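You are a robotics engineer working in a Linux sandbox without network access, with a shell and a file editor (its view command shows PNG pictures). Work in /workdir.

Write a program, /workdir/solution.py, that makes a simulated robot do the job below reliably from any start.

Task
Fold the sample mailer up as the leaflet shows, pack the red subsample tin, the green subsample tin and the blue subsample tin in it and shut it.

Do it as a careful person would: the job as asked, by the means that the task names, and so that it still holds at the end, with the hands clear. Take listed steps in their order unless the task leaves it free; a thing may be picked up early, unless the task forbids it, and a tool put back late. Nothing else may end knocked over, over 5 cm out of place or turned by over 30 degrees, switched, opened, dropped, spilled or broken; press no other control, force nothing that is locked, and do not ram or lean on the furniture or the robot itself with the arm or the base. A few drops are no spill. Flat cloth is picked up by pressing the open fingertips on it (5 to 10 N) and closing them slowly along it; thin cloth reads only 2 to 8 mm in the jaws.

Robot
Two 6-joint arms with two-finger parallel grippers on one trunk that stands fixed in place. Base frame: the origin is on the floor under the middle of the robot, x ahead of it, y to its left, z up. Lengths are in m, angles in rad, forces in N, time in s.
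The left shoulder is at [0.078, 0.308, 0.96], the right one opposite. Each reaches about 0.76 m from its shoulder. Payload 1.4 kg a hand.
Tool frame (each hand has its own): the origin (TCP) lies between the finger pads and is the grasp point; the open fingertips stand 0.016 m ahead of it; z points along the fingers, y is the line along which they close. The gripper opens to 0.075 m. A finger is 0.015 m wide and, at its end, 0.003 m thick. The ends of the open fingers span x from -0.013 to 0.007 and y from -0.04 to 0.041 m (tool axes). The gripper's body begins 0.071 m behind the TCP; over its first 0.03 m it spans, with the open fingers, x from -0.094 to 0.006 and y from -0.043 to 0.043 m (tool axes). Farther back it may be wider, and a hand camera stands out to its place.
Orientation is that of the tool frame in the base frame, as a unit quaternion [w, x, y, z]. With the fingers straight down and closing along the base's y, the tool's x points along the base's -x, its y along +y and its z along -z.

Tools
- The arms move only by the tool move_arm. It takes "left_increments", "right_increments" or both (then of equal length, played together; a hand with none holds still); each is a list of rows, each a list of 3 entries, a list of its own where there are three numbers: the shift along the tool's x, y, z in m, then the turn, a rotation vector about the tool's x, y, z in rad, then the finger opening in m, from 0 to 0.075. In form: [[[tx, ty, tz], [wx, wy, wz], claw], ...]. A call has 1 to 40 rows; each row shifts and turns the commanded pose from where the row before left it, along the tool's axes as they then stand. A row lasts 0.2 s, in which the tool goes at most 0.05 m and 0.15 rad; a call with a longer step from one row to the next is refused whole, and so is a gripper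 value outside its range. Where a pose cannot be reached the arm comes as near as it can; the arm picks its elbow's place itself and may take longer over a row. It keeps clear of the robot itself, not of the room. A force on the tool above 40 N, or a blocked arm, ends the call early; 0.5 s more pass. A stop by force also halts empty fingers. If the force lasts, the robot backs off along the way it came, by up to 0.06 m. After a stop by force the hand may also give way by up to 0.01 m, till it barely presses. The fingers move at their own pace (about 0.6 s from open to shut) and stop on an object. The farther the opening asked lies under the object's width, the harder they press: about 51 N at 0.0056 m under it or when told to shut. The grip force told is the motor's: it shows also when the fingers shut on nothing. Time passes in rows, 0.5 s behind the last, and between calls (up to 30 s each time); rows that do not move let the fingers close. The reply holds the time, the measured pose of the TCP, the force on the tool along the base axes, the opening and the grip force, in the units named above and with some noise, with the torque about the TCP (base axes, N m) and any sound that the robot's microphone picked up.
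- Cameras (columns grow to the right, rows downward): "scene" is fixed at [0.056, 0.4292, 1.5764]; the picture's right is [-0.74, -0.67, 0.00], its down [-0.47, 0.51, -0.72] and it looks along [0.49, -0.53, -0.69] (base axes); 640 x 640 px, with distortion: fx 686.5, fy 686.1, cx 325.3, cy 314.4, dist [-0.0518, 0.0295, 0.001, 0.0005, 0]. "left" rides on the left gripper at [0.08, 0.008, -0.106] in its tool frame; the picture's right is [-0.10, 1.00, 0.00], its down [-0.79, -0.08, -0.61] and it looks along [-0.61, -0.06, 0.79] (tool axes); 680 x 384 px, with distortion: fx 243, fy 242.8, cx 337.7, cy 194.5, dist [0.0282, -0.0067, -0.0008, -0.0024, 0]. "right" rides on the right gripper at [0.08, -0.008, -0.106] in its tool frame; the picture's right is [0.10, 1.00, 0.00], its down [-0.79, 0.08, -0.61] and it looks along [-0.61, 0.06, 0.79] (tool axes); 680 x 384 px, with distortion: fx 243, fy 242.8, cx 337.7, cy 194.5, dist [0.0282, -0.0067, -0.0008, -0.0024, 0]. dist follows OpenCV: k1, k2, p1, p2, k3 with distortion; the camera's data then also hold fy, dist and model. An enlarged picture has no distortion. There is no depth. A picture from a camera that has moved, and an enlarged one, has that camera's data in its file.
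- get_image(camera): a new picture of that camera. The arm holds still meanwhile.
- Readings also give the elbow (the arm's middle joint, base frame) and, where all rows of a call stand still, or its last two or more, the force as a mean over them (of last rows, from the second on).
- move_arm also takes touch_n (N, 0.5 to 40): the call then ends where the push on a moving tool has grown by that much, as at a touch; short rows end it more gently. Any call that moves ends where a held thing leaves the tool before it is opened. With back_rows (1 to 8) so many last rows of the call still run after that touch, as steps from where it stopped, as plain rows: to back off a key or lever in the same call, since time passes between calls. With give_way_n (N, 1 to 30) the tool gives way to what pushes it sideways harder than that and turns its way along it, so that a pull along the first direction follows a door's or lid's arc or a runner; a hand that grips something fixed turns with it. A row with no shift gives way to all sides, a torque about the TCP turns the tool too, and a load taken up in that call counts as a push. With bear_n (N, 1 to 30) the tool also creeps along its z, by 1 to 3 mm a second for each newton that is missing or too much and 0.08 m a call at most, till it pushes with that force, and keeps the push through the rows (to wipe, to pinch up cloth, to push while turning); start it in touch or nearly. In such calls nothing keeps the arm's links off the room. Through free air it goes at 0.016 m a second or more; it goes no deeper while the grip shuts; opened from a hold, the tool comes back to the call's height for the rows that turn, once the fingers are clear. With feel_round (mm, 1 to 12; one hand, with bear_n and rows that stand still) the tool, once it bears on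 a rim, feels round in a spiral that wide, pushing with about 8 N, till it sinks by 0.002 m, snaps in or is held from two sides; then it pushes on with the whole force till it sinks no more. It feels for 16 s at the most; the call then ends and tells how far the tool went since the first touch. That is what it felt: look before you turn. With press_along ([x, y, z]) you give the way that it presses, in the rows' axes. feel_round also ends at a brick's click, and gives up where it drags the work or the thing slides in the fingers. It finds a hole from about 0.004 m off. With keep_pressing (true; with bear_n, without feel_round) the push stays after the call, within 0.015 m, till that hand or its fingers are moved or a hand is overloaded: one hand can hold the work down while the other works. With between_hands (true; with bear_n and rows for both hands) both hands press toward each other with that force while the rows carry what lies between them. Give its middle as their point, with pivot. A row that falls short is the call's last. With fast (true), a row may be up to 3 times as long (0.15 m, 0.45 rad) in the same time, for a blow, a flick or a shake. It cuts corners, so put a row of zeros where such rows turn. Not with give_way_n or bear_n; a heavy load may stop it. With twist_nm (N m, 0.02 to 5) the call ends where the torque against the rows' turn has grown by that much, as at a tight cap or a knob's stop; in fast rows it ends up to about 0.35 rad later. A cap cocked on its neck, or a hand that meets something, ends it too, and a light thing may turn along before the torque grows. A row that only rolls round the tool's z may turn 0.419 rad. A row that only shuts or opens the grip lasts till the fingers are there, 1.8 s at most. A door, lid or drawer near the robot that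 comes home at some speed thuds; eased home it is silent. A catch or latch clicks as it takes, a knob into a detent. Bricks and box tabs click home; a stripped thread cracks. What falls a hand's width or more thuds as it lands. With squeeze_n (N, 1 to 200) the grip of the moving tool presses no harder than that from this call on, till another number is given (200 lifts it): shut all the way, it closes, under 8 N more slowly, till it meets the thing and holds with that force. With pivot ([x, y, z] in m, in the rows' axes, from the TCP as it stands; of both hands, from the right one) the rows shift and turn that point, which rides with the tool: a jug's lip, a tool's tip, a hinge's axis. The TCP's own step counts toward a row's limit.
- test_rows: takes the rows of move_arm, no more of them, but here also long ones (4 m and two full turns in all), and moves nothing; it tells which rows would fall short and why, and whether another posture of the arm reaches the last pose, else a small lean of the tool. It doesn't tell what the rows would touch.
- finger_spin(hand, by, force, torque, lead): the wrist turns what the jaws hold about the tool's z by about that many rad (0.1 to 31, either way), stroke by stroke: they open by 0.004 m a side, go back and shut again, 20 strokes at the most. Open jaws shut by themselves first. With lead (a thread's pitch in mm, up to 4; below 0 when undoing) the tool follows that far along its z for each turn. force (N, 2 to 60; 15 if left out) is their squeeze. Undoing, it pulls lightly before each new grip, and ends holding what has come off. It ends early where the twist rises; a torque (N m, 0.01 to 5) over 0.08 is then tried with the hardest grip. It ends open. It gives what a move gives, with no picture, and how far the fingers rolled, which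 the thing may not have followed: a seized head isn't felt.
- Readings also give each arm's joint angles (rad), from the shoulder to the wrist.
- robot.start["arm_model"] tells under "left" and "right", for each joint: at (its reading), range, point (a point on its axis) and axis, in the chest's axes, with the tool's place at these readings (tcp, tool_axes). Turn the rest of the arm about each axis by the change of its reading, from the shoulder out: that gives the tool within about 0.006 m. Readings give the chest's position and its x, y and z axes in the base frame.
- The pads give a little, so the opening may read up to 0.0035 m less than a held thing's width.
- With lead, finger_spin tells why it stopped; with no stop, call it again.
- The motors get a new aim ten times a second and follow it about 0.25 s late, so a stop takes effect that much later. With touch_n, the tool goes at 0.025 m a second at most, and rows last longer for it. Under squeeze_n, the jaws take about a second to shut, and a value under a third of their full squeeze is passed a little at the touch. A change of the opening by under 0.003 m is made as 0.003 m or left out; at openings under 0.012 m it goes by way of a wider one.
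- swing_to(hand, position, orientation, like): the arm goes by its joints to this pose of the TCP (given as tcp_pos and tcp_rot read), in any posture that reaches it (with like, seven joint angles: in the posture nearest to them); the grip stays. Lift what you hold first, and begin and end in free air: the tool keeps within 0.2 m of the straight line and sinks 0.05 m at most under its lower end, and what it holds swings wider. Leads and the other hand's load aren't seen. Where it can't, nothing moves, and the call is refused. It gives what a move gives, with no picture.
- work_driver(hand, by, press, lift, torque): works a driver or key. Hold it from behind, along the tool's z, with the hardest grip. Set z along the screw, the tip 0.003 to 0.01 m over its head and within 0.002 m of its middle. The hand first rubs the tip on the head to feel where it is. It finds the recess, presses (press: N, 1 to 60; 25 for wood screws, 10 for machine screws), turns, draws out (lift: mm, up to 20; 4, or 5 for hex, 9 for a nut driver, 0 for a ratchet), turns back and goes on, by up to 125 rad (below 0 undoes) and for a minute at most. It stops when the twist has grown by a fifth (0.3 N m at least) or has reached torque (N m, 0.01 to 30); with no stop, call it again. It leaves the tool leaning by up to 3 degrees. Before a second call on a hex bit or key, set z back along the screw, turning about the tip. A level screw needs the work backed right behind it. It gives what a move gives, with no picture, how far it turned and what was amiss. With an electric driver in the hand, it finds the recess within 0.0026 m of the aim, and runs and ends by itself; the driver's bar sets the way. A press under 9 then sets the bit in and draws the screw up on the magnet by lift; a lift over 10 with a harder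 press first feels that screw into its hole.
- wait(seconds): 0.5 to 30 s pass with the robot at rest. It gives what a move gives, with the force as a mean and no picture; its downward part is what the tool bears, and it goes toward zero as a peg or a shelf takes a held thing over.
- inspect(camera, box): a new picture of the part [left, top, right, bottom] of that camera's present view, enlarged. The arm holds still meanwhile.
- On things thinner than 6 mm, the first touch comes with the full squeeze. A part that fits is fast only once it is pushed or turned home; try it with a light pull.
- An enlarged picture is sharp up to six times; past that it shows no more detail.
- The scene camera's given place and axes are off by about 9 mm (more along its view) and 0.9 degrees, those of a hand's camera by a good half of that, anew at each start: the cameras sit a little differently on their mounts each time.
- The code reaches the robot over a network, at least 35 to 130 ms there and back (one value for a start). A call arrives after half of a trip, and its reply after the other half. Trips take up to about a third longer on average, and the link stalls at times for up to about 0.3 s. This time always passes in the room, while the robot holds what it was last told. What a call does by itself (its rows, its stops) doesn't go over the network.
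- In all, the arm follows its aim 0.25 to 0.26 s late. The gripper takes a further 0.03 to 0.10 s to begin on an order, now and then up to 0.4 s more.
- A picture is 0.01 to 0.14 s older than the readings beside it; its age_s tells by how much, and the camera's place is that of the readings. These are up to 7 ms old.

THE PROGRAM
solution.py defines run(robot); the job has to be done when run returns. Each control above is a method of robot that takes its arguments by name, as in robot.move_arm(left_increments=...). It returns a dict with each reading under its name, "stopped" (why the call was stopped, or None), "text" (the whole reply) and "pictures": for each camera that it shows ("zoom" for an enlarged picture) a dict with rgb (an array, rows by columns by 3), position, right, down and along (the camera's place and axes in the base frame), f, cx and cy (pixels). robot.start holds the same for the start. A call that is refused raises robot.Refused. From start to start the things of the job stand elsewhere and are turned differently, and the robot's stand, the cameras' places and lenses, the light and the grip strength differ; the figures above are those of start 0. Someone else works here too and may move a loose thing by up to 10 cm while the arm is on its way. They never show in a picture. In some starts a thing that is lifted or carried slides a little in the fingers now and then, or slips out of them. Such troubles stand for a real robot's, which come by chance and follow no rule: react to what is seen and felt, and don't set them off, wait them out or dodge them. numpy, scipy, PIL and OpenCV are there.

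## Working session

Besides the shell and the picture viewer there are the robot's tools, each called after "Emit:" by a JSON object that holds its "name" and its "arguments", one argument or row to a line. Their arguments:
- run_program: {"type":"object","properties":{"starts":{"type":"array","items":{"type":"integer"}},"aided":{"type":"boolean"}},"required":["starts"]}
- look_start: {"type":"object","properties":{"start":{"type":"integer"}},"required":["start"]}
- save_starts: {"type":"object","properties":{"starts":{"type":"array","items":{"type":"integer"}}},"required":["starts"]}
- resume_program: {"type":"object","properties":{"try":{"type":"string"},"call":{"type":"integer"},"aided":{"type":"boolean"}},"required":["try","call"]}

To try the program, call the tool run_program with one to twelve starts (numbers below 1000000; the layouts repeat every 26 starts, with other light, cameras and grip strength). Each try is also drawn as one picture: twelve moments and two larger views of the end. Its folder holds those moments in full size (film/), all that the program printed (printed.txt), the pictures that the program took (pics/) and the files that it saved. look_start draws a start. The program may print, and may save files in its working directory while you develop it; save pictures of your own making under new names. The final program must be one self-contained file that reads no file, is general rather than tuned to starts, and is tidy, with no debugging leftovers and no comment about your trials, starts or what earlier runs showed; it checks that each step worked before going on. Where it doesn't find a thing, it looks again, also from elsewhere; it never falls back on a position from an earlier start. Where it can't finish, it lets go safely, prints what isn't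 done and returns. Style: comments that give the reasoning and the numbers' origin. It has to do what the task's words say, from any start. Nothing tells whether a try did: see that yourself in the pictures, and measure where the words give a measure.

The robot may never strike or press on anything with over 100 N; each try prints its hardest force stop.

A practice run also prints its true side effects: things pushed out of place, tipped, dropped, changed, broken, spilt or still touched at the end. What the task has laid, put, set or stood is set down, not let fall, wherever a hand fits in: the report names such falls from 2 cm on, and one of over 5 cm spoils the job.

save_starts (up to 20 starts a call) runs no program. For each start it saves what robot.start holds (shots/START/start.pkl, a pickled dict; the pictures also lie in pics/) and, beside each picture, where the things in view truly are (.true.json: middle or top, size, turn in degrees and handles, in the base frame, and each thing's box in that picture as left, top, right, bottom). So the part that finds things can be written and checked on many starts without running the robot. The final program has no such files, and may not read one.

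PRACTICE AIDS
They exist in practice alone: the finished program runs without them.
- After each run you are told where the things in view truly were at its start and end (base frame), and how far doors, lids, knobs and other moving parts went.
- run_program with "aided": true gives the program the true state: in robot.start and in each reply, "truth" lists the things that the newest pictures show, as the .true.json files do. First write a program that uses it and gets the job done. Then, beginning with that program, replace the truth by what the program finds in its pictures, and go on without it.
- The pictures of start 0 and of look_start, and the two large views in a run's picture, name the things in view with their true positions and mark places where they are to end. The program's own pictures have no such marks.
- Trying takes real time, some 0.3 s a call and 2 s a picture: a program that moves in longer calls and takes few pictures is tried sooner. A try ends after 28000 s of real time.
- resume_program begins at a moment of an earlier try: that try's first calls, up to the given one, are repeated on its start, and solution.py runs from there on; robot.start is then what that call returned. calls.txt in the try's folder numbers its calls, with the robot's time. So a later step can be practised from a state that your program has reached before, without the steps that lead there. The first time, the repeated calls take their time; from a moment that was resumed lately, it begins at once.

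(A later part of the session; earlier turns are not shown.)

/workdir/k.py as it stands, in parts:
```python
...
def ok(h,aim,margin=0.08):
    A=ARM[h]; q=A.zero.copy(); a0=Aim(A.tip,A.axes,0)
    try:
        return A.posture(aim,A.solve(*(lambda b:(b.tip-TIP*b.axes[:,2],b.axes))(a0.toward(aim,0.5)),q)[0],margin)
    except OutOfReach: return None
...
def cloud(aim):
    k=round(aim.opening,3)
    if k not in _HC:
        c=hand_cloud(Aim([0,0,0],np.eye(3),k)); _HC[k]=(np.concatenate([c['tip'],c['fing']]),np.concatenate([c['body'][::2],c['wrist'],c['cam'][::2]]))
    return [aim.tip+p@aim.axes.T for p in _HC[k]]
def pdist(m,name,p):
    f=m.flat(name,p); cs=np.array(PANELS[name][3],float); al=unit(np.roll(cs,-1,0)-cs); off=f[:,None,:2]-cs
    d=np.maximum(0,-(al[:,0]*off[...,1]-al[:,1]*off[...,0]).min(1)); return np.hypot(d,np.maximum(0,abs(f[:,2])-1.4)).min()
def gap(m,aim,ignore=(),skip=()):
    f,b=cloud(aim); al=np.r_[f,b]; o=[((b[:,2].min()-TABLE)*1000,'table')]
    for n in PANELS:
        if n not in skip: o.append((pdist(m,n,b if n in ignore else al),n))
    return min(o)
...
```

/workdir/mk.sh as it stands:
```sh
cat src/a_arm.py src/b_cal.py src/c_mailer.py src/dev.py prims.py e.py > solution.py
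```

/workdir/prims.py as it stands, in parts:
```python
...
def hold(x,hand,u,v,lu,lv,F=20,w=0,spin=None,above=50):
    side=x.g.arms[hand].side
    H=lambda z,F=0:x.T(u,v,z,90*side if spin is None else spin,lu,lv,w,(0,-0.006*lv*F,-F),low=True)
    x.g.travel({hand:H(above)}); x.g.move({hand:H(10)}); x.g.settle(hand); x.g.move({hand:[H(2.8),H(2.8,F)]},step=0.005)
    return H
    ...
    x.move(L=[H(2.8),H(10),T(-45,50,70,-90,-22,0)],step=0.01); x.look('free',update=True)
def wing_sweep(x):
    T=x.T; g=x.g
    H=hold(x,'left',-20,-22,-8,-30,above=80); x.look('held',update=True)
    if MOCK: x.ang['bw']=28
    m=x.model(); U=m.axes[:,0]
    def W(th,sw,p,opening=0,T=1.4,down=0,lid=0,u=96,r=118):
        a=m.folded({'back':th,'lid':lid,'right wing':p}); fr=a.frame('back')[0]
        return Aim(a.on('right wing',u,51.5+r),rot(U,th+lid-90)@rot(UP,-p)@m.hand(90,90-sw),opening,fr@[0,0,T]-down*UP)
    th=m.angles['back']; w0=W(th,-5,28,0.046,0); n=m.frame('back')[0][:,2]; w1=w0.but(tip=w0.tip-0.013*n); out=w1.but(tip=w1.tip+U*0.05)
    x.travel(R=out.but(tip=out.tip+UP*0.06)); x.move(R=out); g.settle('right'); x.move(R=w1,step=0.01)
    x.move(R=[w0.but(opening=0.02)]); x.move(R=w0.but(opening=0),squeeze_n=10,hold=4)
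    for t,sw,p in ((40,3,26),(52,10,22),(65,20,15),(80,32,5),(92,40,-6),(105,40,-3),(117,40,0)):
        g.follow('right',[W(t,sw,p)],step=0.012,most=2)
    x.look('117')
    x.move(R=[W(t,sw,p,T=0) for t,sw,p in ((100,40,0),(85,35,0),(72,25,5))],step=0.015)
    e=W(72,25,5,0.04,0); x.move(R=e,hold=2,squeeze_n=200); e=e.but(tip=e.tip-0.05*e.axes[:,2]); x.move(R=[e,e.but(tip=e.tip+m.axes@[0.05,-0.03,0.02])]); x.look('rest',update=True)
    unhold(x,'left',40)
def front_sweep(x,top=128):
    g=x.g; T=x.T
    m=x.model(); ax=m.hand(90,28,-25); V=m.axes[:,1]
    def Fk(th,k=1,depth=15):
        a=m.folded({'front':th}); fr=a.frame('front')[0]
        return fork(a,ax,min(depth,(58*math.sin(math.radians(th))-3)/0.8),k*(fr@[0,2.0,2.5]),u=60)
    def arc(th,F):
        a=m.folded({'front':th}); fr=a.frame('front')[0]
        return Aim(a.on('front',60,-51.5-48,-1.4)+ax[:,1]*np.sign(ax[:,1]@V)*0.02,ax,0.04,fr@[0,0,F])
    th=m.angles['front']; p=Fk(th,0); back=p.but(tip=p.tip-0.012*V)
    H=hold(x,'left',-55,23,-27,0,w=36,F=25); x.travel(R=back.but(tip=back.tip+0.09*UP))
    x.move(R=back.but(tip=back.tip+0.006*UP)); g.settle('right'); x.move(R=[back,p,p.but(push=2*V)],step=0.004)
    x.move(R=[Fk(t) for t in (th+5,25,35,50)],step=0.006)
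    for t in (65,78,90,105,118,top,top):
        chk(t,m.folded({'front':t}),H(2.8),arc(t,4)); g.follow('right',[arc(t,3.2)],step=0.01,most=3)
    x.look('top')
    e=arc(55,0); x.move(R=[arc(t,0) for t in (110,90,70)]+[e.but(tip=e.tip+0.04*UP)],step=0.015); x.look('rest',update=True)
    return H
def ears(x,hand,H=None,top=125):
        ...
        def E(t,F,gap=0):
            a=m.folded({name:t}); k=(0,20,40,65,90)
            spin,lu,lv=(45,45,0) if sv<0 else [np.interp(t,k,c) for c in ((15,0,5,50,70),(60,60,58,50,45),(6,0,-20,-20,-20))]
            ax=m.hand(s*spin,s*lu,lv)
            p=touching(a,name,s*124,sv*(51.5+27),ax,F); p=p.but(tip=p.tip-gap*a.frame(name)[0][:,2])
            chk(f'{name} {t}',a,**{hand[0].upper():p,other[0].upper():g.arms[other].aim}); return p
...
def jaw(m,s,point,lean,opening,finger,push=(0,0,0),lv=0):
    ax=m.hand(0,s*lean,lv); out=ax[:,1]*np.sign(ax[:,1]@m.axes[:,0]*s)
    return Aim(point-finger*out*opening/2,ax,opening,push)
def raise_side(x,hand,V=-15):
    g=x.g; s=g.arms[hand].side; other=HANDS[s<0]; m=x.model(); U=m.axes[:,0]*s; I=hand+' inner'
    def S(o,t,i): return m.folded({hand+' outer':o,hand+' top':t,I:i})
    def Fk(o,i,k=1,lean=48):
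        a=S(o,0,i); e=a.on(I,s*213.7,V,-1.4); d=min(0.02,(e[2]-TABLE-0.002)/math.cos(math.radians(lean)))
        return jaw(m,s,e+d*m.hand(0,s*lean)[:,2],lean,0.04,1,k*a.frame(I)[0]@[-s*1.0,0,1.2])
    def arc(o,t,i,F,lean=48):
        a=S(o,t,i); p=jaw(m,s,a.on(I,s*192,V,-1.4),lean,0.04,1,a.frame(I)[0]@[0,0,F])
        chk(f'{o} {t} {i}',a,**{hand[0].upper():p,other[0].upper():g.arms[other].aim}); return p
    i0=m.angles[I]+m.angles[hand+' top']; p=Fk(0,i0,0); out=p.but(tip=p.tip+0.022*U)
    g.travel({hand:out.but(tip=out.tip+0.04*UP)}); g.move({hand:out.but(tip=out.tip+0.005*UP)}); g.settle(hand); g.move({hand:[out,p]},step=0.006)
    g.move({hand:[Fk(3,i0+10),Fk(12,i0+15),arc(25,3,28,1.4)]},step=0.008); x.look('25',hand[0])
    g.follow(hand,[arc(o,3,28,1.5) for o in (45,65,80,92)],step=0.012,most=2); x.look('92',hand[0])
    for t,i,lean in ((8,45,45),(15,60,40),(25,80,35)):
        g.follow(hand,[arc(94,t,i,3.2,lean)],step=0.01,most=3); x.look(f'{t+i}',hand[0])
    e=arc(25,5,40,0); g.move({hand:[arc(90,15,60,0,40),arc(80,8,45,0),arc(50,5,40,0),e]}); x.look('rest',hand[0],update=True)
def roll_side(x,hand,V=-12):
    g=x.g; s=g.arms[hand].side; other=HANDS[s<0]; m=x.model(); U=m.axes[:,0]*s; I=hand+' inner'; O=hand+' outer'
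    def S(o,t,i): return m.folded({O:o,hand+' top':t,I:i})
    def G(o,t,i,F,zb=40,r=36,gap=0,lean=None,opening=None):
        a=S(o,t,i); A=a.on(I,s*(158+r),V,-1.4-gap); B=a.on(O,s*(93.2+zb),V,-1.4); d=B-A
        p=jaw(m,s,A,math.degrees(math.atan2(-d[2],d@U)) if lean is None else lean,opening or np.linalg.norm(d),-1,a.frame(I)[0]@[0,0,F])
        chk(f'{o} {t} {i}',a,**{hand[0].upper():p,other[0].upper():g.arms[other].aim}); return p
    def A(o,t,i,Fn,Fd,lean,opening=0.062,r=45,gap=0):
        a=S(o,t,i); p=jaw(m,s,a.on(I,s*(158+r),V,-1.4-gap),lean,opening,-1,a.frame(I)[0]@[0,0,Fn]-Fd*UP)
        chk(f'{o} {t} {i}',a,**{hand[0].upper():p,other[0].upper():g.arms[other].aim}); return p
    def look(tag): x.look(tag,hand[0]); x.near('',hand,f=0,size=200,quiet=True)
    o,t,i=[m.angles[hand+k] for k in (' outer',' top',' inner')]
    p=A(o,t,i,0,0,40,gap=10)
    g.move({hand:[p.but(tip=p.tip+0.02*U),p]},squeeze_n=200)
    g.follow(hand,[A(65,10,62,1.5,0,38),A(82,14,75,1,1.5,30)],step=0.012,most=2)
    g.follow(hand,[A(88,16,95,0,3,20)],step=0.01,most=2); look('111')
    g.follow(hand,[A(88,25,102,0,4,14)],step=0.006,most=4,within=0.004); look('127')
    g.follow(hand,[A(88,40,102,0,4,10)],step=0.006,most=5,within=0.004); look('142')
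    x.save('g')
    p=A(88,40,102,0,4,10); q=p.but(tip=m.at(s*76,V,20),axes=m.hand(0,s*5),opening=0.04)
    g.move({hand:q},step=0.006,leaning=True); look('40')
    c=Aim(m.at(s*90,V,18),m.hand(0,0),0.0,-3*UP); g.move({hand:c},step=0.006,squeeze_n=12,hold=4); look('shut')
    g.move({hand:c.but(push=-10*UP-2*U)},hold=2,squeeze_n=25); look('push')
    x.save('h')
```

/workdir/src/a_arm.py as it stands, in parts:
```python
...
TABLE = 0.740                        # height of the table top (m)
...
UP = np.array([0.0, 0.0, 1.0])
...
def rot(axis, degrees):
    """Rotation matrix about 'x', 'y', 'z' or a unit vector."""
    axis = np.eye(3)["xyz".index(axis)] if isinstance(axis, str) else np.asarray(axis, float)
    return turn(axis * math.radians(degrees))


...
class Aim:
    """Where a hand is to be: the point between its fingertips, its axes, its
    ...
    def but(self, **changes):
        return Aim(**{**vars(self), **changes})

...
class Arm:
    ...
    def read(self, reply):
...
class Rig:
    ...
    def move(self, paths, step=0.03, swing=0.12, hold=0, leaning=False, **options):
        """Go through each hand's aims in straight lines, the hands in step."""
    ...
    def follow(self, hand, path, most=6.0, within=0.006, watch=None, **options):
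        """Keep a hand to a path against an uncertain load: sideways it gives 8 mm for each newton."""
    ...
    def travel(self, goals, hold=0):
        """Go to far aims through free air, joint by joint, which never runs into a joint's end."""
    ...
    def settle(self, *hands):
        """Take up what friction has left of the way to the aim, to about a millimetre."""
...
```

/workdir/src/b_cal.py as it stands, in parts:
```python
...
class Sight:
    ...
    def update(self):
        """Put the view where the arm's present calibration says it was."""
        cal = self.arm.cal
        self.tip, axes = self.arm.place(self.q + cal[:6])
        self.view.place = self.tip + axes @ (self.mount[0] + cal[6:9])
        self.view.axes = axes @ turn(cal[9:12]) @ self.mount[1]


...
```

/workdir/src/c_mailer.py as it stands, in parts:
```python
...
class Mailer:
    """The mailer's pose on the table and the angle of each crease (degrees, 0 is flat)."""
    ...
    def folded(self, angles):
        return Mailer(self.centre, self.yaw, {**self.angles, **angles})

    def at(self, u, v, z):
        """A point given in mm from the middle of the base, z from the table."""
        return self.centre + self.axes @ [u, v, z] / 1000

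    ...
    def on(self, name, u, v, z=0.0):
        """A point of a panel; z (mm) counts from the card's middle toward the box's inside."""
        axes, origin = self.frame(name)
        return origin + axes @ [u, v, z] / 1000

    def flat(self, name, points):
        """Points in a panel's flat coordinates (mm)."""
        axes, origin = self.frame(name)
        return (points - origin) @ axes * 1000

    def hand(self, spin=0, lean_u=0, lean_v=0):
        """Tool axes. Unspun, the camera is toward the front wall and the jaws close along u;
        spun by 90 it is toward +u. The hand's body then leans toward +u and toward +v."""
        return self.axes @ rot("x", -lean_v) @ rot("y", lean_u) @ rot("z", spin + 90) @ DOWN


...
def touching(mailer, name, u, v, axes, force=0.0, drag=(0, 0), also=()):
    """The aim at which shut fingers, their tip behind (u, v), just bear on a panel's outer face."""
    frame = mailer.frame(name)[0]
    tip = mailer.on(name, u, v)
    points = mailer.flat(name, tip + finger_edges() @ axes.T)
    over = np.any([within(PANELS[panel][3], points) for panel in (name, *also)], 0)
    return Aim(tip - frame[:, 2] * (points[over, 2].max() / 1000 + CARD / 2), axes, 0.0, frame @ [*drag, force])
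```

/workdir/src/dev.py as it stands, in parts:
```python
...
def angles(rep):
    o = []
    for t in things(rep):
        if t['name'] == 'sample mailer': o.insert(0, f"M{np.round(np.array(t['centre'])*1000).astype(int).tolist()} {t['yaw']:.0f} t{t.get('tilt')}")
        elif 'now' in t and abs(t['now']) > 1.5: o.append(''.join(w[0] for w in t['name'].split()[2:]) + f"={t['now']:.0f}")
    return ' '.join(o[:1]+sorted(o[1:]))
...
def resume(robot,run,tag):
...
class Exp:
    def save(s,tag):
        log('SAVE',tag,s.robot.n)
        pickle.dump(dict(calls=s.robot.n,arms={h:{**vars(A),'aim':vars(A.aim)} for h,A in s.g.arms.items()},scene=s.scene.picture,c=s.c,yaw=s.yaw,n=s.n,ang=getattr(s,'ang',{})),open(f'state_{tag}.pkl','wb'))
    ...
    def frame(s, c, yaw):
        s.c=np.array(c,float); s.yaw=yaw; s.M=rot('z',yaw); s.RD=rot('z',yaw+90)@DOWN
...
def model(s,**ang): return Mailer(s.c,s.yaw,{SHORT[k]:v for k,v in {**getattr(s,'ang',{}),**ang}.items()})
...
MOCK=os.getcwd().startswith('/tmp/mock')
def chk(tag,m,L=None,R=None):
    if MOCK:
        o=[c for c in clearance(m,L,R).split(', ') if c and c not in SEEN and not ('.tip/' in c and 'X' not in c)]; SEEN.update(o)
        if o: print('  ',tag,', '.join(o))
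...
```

```bash
cd /workdir && cp prims.py old/prims_046.py && python3 - <<'E'
s=open('prims.py').read()
# wing sweep to 148
a=s.index('def wing_sweep('); b=s.index('def front_sweep(')
s=s[:a]+'''def wing_sweep(x,top=150):
    T=x.T; g=x.g
    H=lambda z,F=0:T(-30,0,z,-90,-18,-7,0,(0,0,-F),low=True)
    a=g.arms['left'].aim.but(push=np.zeros(3)); x.move(L=[a,a.but(tip=a.tip+0.008*UP),H(10)],step=0.01); g.settle('left'); x.move(L=[H(2.8),H(2.8,22)],step=0.005)
    x.look('held',update=True)
    if MOCK: x.ang.update(bw=30,fw=86)
    m=x.model(); U=m.axes[:,0]; V=m.axes[:,1]
    def W(th,sw,p,opening=0,M=0.17,down=None,u=94,r=126):
        a=m.folded({'back':th,'right wing':p}); fr=a.frame('back')[0]; t=math.radians(th)
        F=fr@[0,0,M/r*1000] if down is None else -down*UP-V*(M/r*1000+down*math.cos(t))/math.sin(t)
        q=Aim(a.on('right wing',u,51.5+r),rot(U,th-90)@rot(UP,-p)@m.hand(90,90-sw),opening,F); chk(th,a,H(2.8) if th<90 else None,q); return q
    th=m.angles['back']; w0=W(th,-5,28,0.046,0); n=m.frame('back')[0][:,2]; w1=w0.but(tip=w0.tip-0.013*n); out=w1.but(tip=w1.tip+U*0.05)
    x.travel(R=out.but(tip=out.tip+UP*0.06)); x.move(R=out); g.settle('right'); x.move(R=w1,step=0.01)
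    x.move(R=[w0.but(opening=0.02)]); x.move(R=w0.but(opening=0),squeeze_n=10,hold=4)
    for t,sw,p in ((42,3,26),(54,10,22),(66,20,15),(78,32,5),(89,40,-5)):
        g.follow('right',[W(t,sw,p)],step=0.012,most=2)
    x.move(R=W(89,40,-3),squeeze_n=200,hold=3,leaning=True); x.move(R=W(89,40,0,down=10),leaning=True); x.look('89')
    x.move(L=[H(2.8),H(10),T(-40,-10,70,-90,-18,-10),T(-200,-60,90,-90,-18,-10)],step=0.03); x.look('free')
    x.move(R=[W(t,40,0,down=d,M=M) for t,d,M in ((98,9,0.18),(108,6.5,0.19),(120,4.5,0.19),(132,3.5,0.2))],step=0.008,leaning=True); x.look('132')
    g.follow('right',[W(t,40,0,down=d,M=M) for t,d,M in ((141,4,0.3),(top,5,0.42))],step=0.008,most=3,within=0.004); x.look('top')
    x.move(R=[W(t,40,0,down=d,M=M) for t,d,M in ((135,2.5,0.14),(120,3,0.1),(100,4,0.04),(86,4,0),(86,0,0))],step=0.015)
    e=W(86,40,0,0.04,0); x.move(R=e,hold=2); e=e.but(tip=e.tip-0.04*e.axes[:,2]); x.move(R=[e,e.but(tip=e.tip+m.axes@[0.06,-0.03,0])]); x.look('rest',update=True)
'''+s[b:]
s=s.replace("def front_sweep(x,top=128):\n    g=x.g; T=x.T\n","def front_sweep(x,top=152):\n    g=x.g; T=x.T\n    H=hold(x,'left',-50,34,-27,0,w=46,F=25,above=60); x.look('held',update=True)\n")
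s=s.replace("H=hold(x,'left',-55,23,-27,0,w=36,F=25); x.travel(","x.travel(")
s=s.replace("""    for t in (65,78,90,105,118,top,top):
        chk(t,m.folded({'front':t}),H(2.8),arc(t,4)); g.follow('right',[arc(t,3.2)],step=0.01,most=3)""","""    for t,F in ((65,3.2),(78,3.2),(90,3.2),(105,3.2),(120,3.5),(135,4.5),(top-6,8),(top,11),(top,11)):
        chk(t,m.folded({'front':t}),H(2.8),arc(t,4)); g.follow('right',[arc(t,F)],step=0.01,most=3 if t<130 else 5)""")
s=s.replace("e=arc(55,0); x.move(R=[arc(t,0) for t in (110,90,70)]+","e=arc(70,0); x.move(R=[arc(t,0) for t in (130,110,90,70)]+")
s=s.replace("""            a=m.folded({name:t}); k=(0,20,40,65,90)
            spin,lu,lv=(45,45,0) if sv<0 else [np.interp(t,k,c) for c in ((15,0,5,50,70),(60,60,58,50,45),(6,0,-20,-20,-20))]""","""            a=m.folded({name:t}); k=(0,20,45,70)
            spin,lu,lv=(45,45,0) if sv<0 else [np.interp(t,k,c) for c in ((30,35,75,90),(62,62,53,48),(0,0,-20,-20))]""").replace("s*124,sv","s*125,sv")
s+='''def hold_wall(x,hand,F=18):
    g=x.g; s=g.arms[hand].side; m=x.model()
    def H(z,w,F=0,v=-51.5): return Aim(m.at(s*58,v,z),m.hand(s*90,s*22),w,-F*UP)
    v=-51.5-45*math.cos(math.radians(m.angles['front']))
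    g.travel({hand:H(110,0.04,v=v)}); g.move({hand:[H(70,0.04,v=v),H(36,0.04,v=v)]}); g.settle(hand)
    g.move({hand:H(36,0)},hold=4,squeeze_n=200); g.move({hand:H(36,0,F)}); x.look('pinch',hand[0],update=True)
'''
open('prims.py','w').write(s)
E
cat > e.py <<'E'
def run(robot):
    x=resume(robot,'043','b')
    front_sweep(x); x.save('c'); wing_sweep(x); x.save('d')
    if MOCK: x.ang.update(bw=82,fw=86)
    hold_wall(x,'left')
    ears(x,'right'); x.save('e')
E
sh mk.sh && python3 mock.py 15
```

```text
   65 L.tip/back X3, R.tip/front X7
   78 R.tip/front X10
   105 R.tip/front X0
   120 L.body/front 5, R.tip/front X1, LR body 22
   135 L.fing/front 5, LR body 15
   146 L.fing/front 3, LR body 11
   152 L.fing/front 2, LR body 9
   30 L.body/front 4
   42 R.tip/right wing X9, R.fing/right wing X11
   78 R.fing/right wing X10
   89 R.fing/right wing 3
15 call 57 the right hand cannot reach [ 0.371 -0.129  0.809] [3]
```

```bash
cd /workdir && cat > /tmp/t.py <<'E'
exec(open('/workdir/k.py').read())
for c,yaw in (([0.43,-0.04,TABLE],-96),([0.42,-0.02,TABLE],-103)):
  m=Mailer(c,yaw,{'front':86,'right inner':13}); U=m.axes[:,0]
  for th in (30,45,60,75,90,110,130,140,150):
    o=[]
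    for sw in (-10,0,10,20,30,40,55):
      for p in (-20,-10,0,10,20,30):
        a=m.folded({'back':th,'right wing':p}); q=Aim(a.on('right wing',94,51.5+126),rot(U,th-90)@rot(UP,-p)@m.hand(90,90-sw),0.003)
        if ok('right',q,0.1) is not None and gap(a,q,('right wing','lid'))[0]>4: o.append((sw,p))
    print(th,{p:(min(s for s,q in o if q==p),max(s for s,q in o if q==p)) for p in sorted({p for s,p in o})})
E
python3 /tmp/t.py
```

```text
30 {10: (0, 0), 20: (-10, 10), 30: (-10, 10)}
45 {10: (0, 10), 20: (-10, 20), 30: (-10, 30)}
60 {0: (10, 10), 10: (0, 30), 20: (0, 40), 30: (-10, 40)}
75 {0: (10, 40), 10: (0, 40), 20: (0, 40), 30: (0, 40)}
90 {-20: (30, 40), -10: (20, 40), 0: (10, 40), 10: (10, 40), 20: (10, 40), 30: (10, 40)}
110 {-20: (30, 40), -10: (10, 40), 0: (10, 40), 10: (10, 40), 20: (20, 40), 30: (30, 40)}
130 {-20: (30, 40), -10: (10, 40), 0: (10, 40), 10: (30, 40), 20: (40, 40)}
140 {-20: (20, 40), -10: (10, 40), 0: (30, 40)}
150 {-20: (20, 40), -10: (30, 30)}
30 {10: (0, 10), 20: (-10, 20), 30: (-10, 20)}
45 {0: (20, 20), 10: (0, 30), 20: (-10, 30), 30: (-10, 40)}
60 {0: (0, 40), 10: (0, 40), 20: (0, 40), 30: (-10, 40)}
75 {-10: (20, 40), 0: (0, 40), 10: (0, 40), 20: (0, 40), 30: (0, 40)}
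90 {-20: (20, 40), -10: (10, 40), 0: (10, 40), 10: (10, 40), 20: (10, 40), 30: (10, 40)}
110 {-20: (10, 40), -10: (10, 40), 0: (10, 40), 10: (20, 40), 20: (20, 40), 30: (30, 40)}
130 {-20: (10, 40), -10: (0, 40), 0: (20, 40), 10: (40, 40)}
140 {-20: (10, 40), -10: (0, 40)}
150 {-20: (10, 40)}
```

```bash
cd /workdir && python3 - <<'E'
s=open('prims.py').read()
s=s.replace("[W(t,40,0,down=d,M=M) for","[W(t,35,np.interp(t,(89,110,150),(-3,-6,-22)),down=d,M=M) for")
s=s.replace("(89,40,-5)","(89,35,-5)").replace("W(89,40,-3)","W(89,35,-3)").replace("W(89,40,0,down=10)","W(89,35,-3,down=10)").replace("e=W(86,40,0,0.04,0)","e=W(86,35,0,0.04,0)")
s=s.replace("hold(x,'left',-50,34,-27,0,w=46,F=25,above=60)","hold(x,'left',-52,31,-28,0,w=40,F=25,above=60)")
open('prims.py','w').write(s)
E
sh mk.sh && python3 mock.py 15 | tail -n +9
```

```text
   42 R.tip/right wing X9, R.fing/right wing X11
   78 R.fing/right wing X10
   89 R.fing/right wing 1
   right front ear 0.1 L.tip/front X5
   right front ear 65 R.body/right wing X7
   right front ear 90 R.body/right wing X13
   right front ear 110 R.body/lid 4
   right front ear 125 R.body/lid 1, R.body/right wing X9
   right front ear 100 R.body/right wing X14
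   right back ear 40 R.fing/right wing 3, R.body/right wing X1
15 ok 97 127
```

```bash
cd /workdir && cat > /tmp/t.py <<'E'
exec(open('/workdir/k.py').read())
m=Mailer([0.43,-0.03,TABLE],-96,{'back':80,'front':88,'right front ear':70,'right inner':13})
for t in (-8,10,25,40,55,70,95,125):
    a=m.folded({'right back ear':t}); R=[]
    for spin in (30,45,60,75,90,105):
      for lu in (45,52,58,64):
        for lv in (-30,-15,0,15):
          ax=m.hand(spin,lu,lv); p=touching(a,'right back ear',127,51.5+25,ax)
          d=a.flat('right back ear',p.tip)[2]
          if d>-16 and ok('right',p) is not None: R.append((round(gap(a,p,('right back ear','back','base','right outer','right front ear'))[0]),spin,lu,lv))
    print(t,sorted(R)[::-1][:7])
E
python3 /tmp/t.py
```

```text
-8 [(19, 45, 58, 15), (19, 30, 58, 0), (19, 30, 52, 15), (17, 30, 58, 15), (15, 45, 52, 15), (13, 30, 64, 0), (12, 45, 64, 15)]
10 [(19, 30, 58, 15), (18, 45, 58, 15), (17, 30, 58, 0), (16, 30, 52, 15), (15, 30, 64, 0), (14, 45, 64, 15), (12, 30, 64, 15)]
25 [(18, 30, 58, 15), (17, 30, 64, 0), (16, 45, 64, 15), (14, 30, 64, 15), (12, 45, 58, 15), (12, 30, 58, 0), (12, 30, 52, 15)]
40 [(26, 105, 45, -30), (21, 105, 52, -15), (21, 105, 52, -30), (17, 75, 45, -30), (15, 105, 45, -15), (13, 90, 52, -30), (13, 30, 58, 15)]
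55 [(28, 90, 45, -30), (25, 105, 52, -30), (24, 105, 52, -15), (24, 105, 45, -30), (22, 75, 45, -30), (21, 105, 45, -15), (17, 90, 52, -15)]
70 [(25, 105, 52, -15), (24, 90, 45, -30), (24, 75, 45, -30), (23, 105, 52, -30), (23, 105, 45, -15), (21, 105, 45, -30), (20, 60, 45, -30)]
95 [(22, 105, 52, -15), (20, 105, 45, -15), (20, 90, 52, -15), (20, 60, 45, -30), (19, 90, 45, -15), (19, 75, 45, -30), (17, 90, 52, -30)]
125 [(12, 105, 45, -15), (10, 90, 52, -15), (10, 90, 45, -15), (10, 75, 45, -15), (9, 105, 52, -15), (8, 105, 58, -15), (8, 90, 52, -30)]
```

```bash
cd /workdir && cat > /tmp/t.py <<'E'
exec(open('/workdir/k.py').read())
import itertools,heapq
m=Mailer([0.42,-0.03,TABLE],-98,{'back':82,'front':88,'right front ear':70,'right inner':13})
TS=(-8,10,25,40,55,70,90,110,125); SP=range(-45,121,15); LU=(30,38,46,52,58,64); LV=(-35,-25,-15,-5,5,15)
C={}
for it,t in enumerate(TS):
    a=m.folded({'right back ear':t})
    for k in itertools.product(range(len(SP)),range(6),range(6)):
        ax=m.hand(SP[k[0]],LU[k[1]],LV[k[2]]); p=touching(a,'right back ear',128,51.5+24,ax)
        if a.flat('right back ear',p.tip)[2]<-18: continue
        f,b=cloud(p); al=np.r_[f,b]
        c=min((b[:,2].min()-TABLE)*1000,pdist(a,'right wing',al))
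        if c>2: c=min(c,pdist(a,'lid',al),pdist(a,'right inner',al),pdist(a,'right front ear',al)+5)
        if c>2 and ok('right',p) is not None: C[(it,)+k]=c
Q=[(-c,0,k,[k]) for k,c in C.items() if k[0]==0]; heapq.heapify(Q); seen=set()
while Q:
    c,n,k,path=heapq.heappop(Q)
    if k in seen: continue
    seen.add(k)
    if k[0]==len(TS)-1: print(c,[(TS[q[0]],SP[q[1]],LU[q[2]],LV[q[3]],round(C[q])) for q in path]); break
    for d in itertools.product((0,1),(-1,0,1),(-1,0,1),(-1,0,1)):
        q=tuple(np.add(k,d).tolist())
        if q in C and q not in seen: heapq.heappush(Q,(max(c,-round(C[q])),n+1+0.3*sum(map(abs,d[1:])),q,path+[q]))
else: print('none',max(k[0] for k in seen))
E
time python3 /tmp/t.py
```

```text
-5 [(-8, 0, 52, -25, 17), (10, 0, 52, -25, 13), (25, 15, 52, -25, 7), (40, 30, 46, -35, 5), (55, 45, 38, -35, 5), (70, 45, 38, -35, 9), (90, 45, 38, -35, 11), (110, 45, 38, -35, 9), (125, 45, 38, -35, 9)]
real	0m9.653s
user	0m9.741s
sys	0m0.043s
```

```bash
cd /workdir && python3 - <<'E'
s=open('prims.py').read()
s=s.replace("""k=(0,20,45,70)
            spin,lu,lv=(45,45,0) if sv<0 else [np.interp(t,k,c) for c in ((30,35,75,90),(62,62,53,48),(0,0,-20,-20))]""","""k=(10,25,40,55)
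            spin,lu,lv=(75,45,-10) if sv<0 else [np.interp(t,k,c) for c in ((0,15,30,45),(52,52,46,38),(-25,-25,-35,-35))]""").replace("s*125,sv*(51.5+27)","s*127,sv*(51.5+25)")
s=s.replace("def raise_side(x,hand,V=-15):","def raise_side(x,hand,V=-18,LV=-22):").replace("return jaw(m,s,e+d*m.hand(0,s*lean)[:,2],lean,0.04,1,k*a.frame(I)[0]@[-s*1.0,0,1.2])","return jaw(m,s,e+d*m.hand(0,s*lean)[:,2],lean,0.04,1,k*a.frame(I)[0]@[-s*1.0,0,1.2])")
s=s.replace("p=jaw(m,s,a.on(I,s*192,V,-1.4),lean,0.04,1,a.frame(I)[0]@[0,0,F])","p=jaw(m,s,a.on(I,s*192,V,-1.4),lean,0.04,1,a.frame(I)[0]@[0,0,F],np.interp(o,(30,80),(0,LV)))")
s=s.replace("((8,45,45),(15,60,40),(25,80,35))","((8,45,45),(15,60,40),(18,80,35))")
s=s.replace("def roll_side(x,hand,V=-12):","def roll_side(x,hand,V=-16,LV=-24):").replace("lean,opening,-1,a.frame(I)[0]@[0,0,Fn]-Fd*UP)","lean,opening,-1,a.frame(I)[0]@[0,0,Fn]-Fd*UP,LV)")
s=s.replace("axes=m.hand(0,s*5),opening=0.04","axes=m.hand(0,s*5,LV),opening=0.04").replace("c=Aim(m.at(s*90,V,18),m.hand(0,0),0.0,-3*UP)","c=Aim(m.at(s*90,V,22),m.hand(0,0,LV),0.0,-3*UP)")
open('prims.py','w').write(s)
E
cat >> e.py <<'E'
    if MOCK: x.ang.update(rfe=90,rbe=90,riw=13)
    raise_side(x,'right'); x.save('f')
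E
sh mk.sh && python3 mock.py 15 | tail -n +12
```

```text
   right front ear 0.1 L.tip/front X5
   right back ear 40 R.body/right wing 3
   right back ear 65 R.body/right wing 6
   right back ear 110 R.fing/right front ear 5
   right back ear 100 R.fing/right front ear 4
   25 3 28 R.tip/right inner X15
   45 3 28 R.tip/right inner X24
   94 8 45 R.tip/right inner X1, LR tip 22
   94 15 60 R.tip/right inner X2, LR tip 21
   94 18 80 R.tip/right inner X3, LR fing 22
   25 5 40 R.tip/right inner X22
   90 15 60 LR tip 24
   80 8 45 R.tip/right inner X0
15 ok 113 149
```

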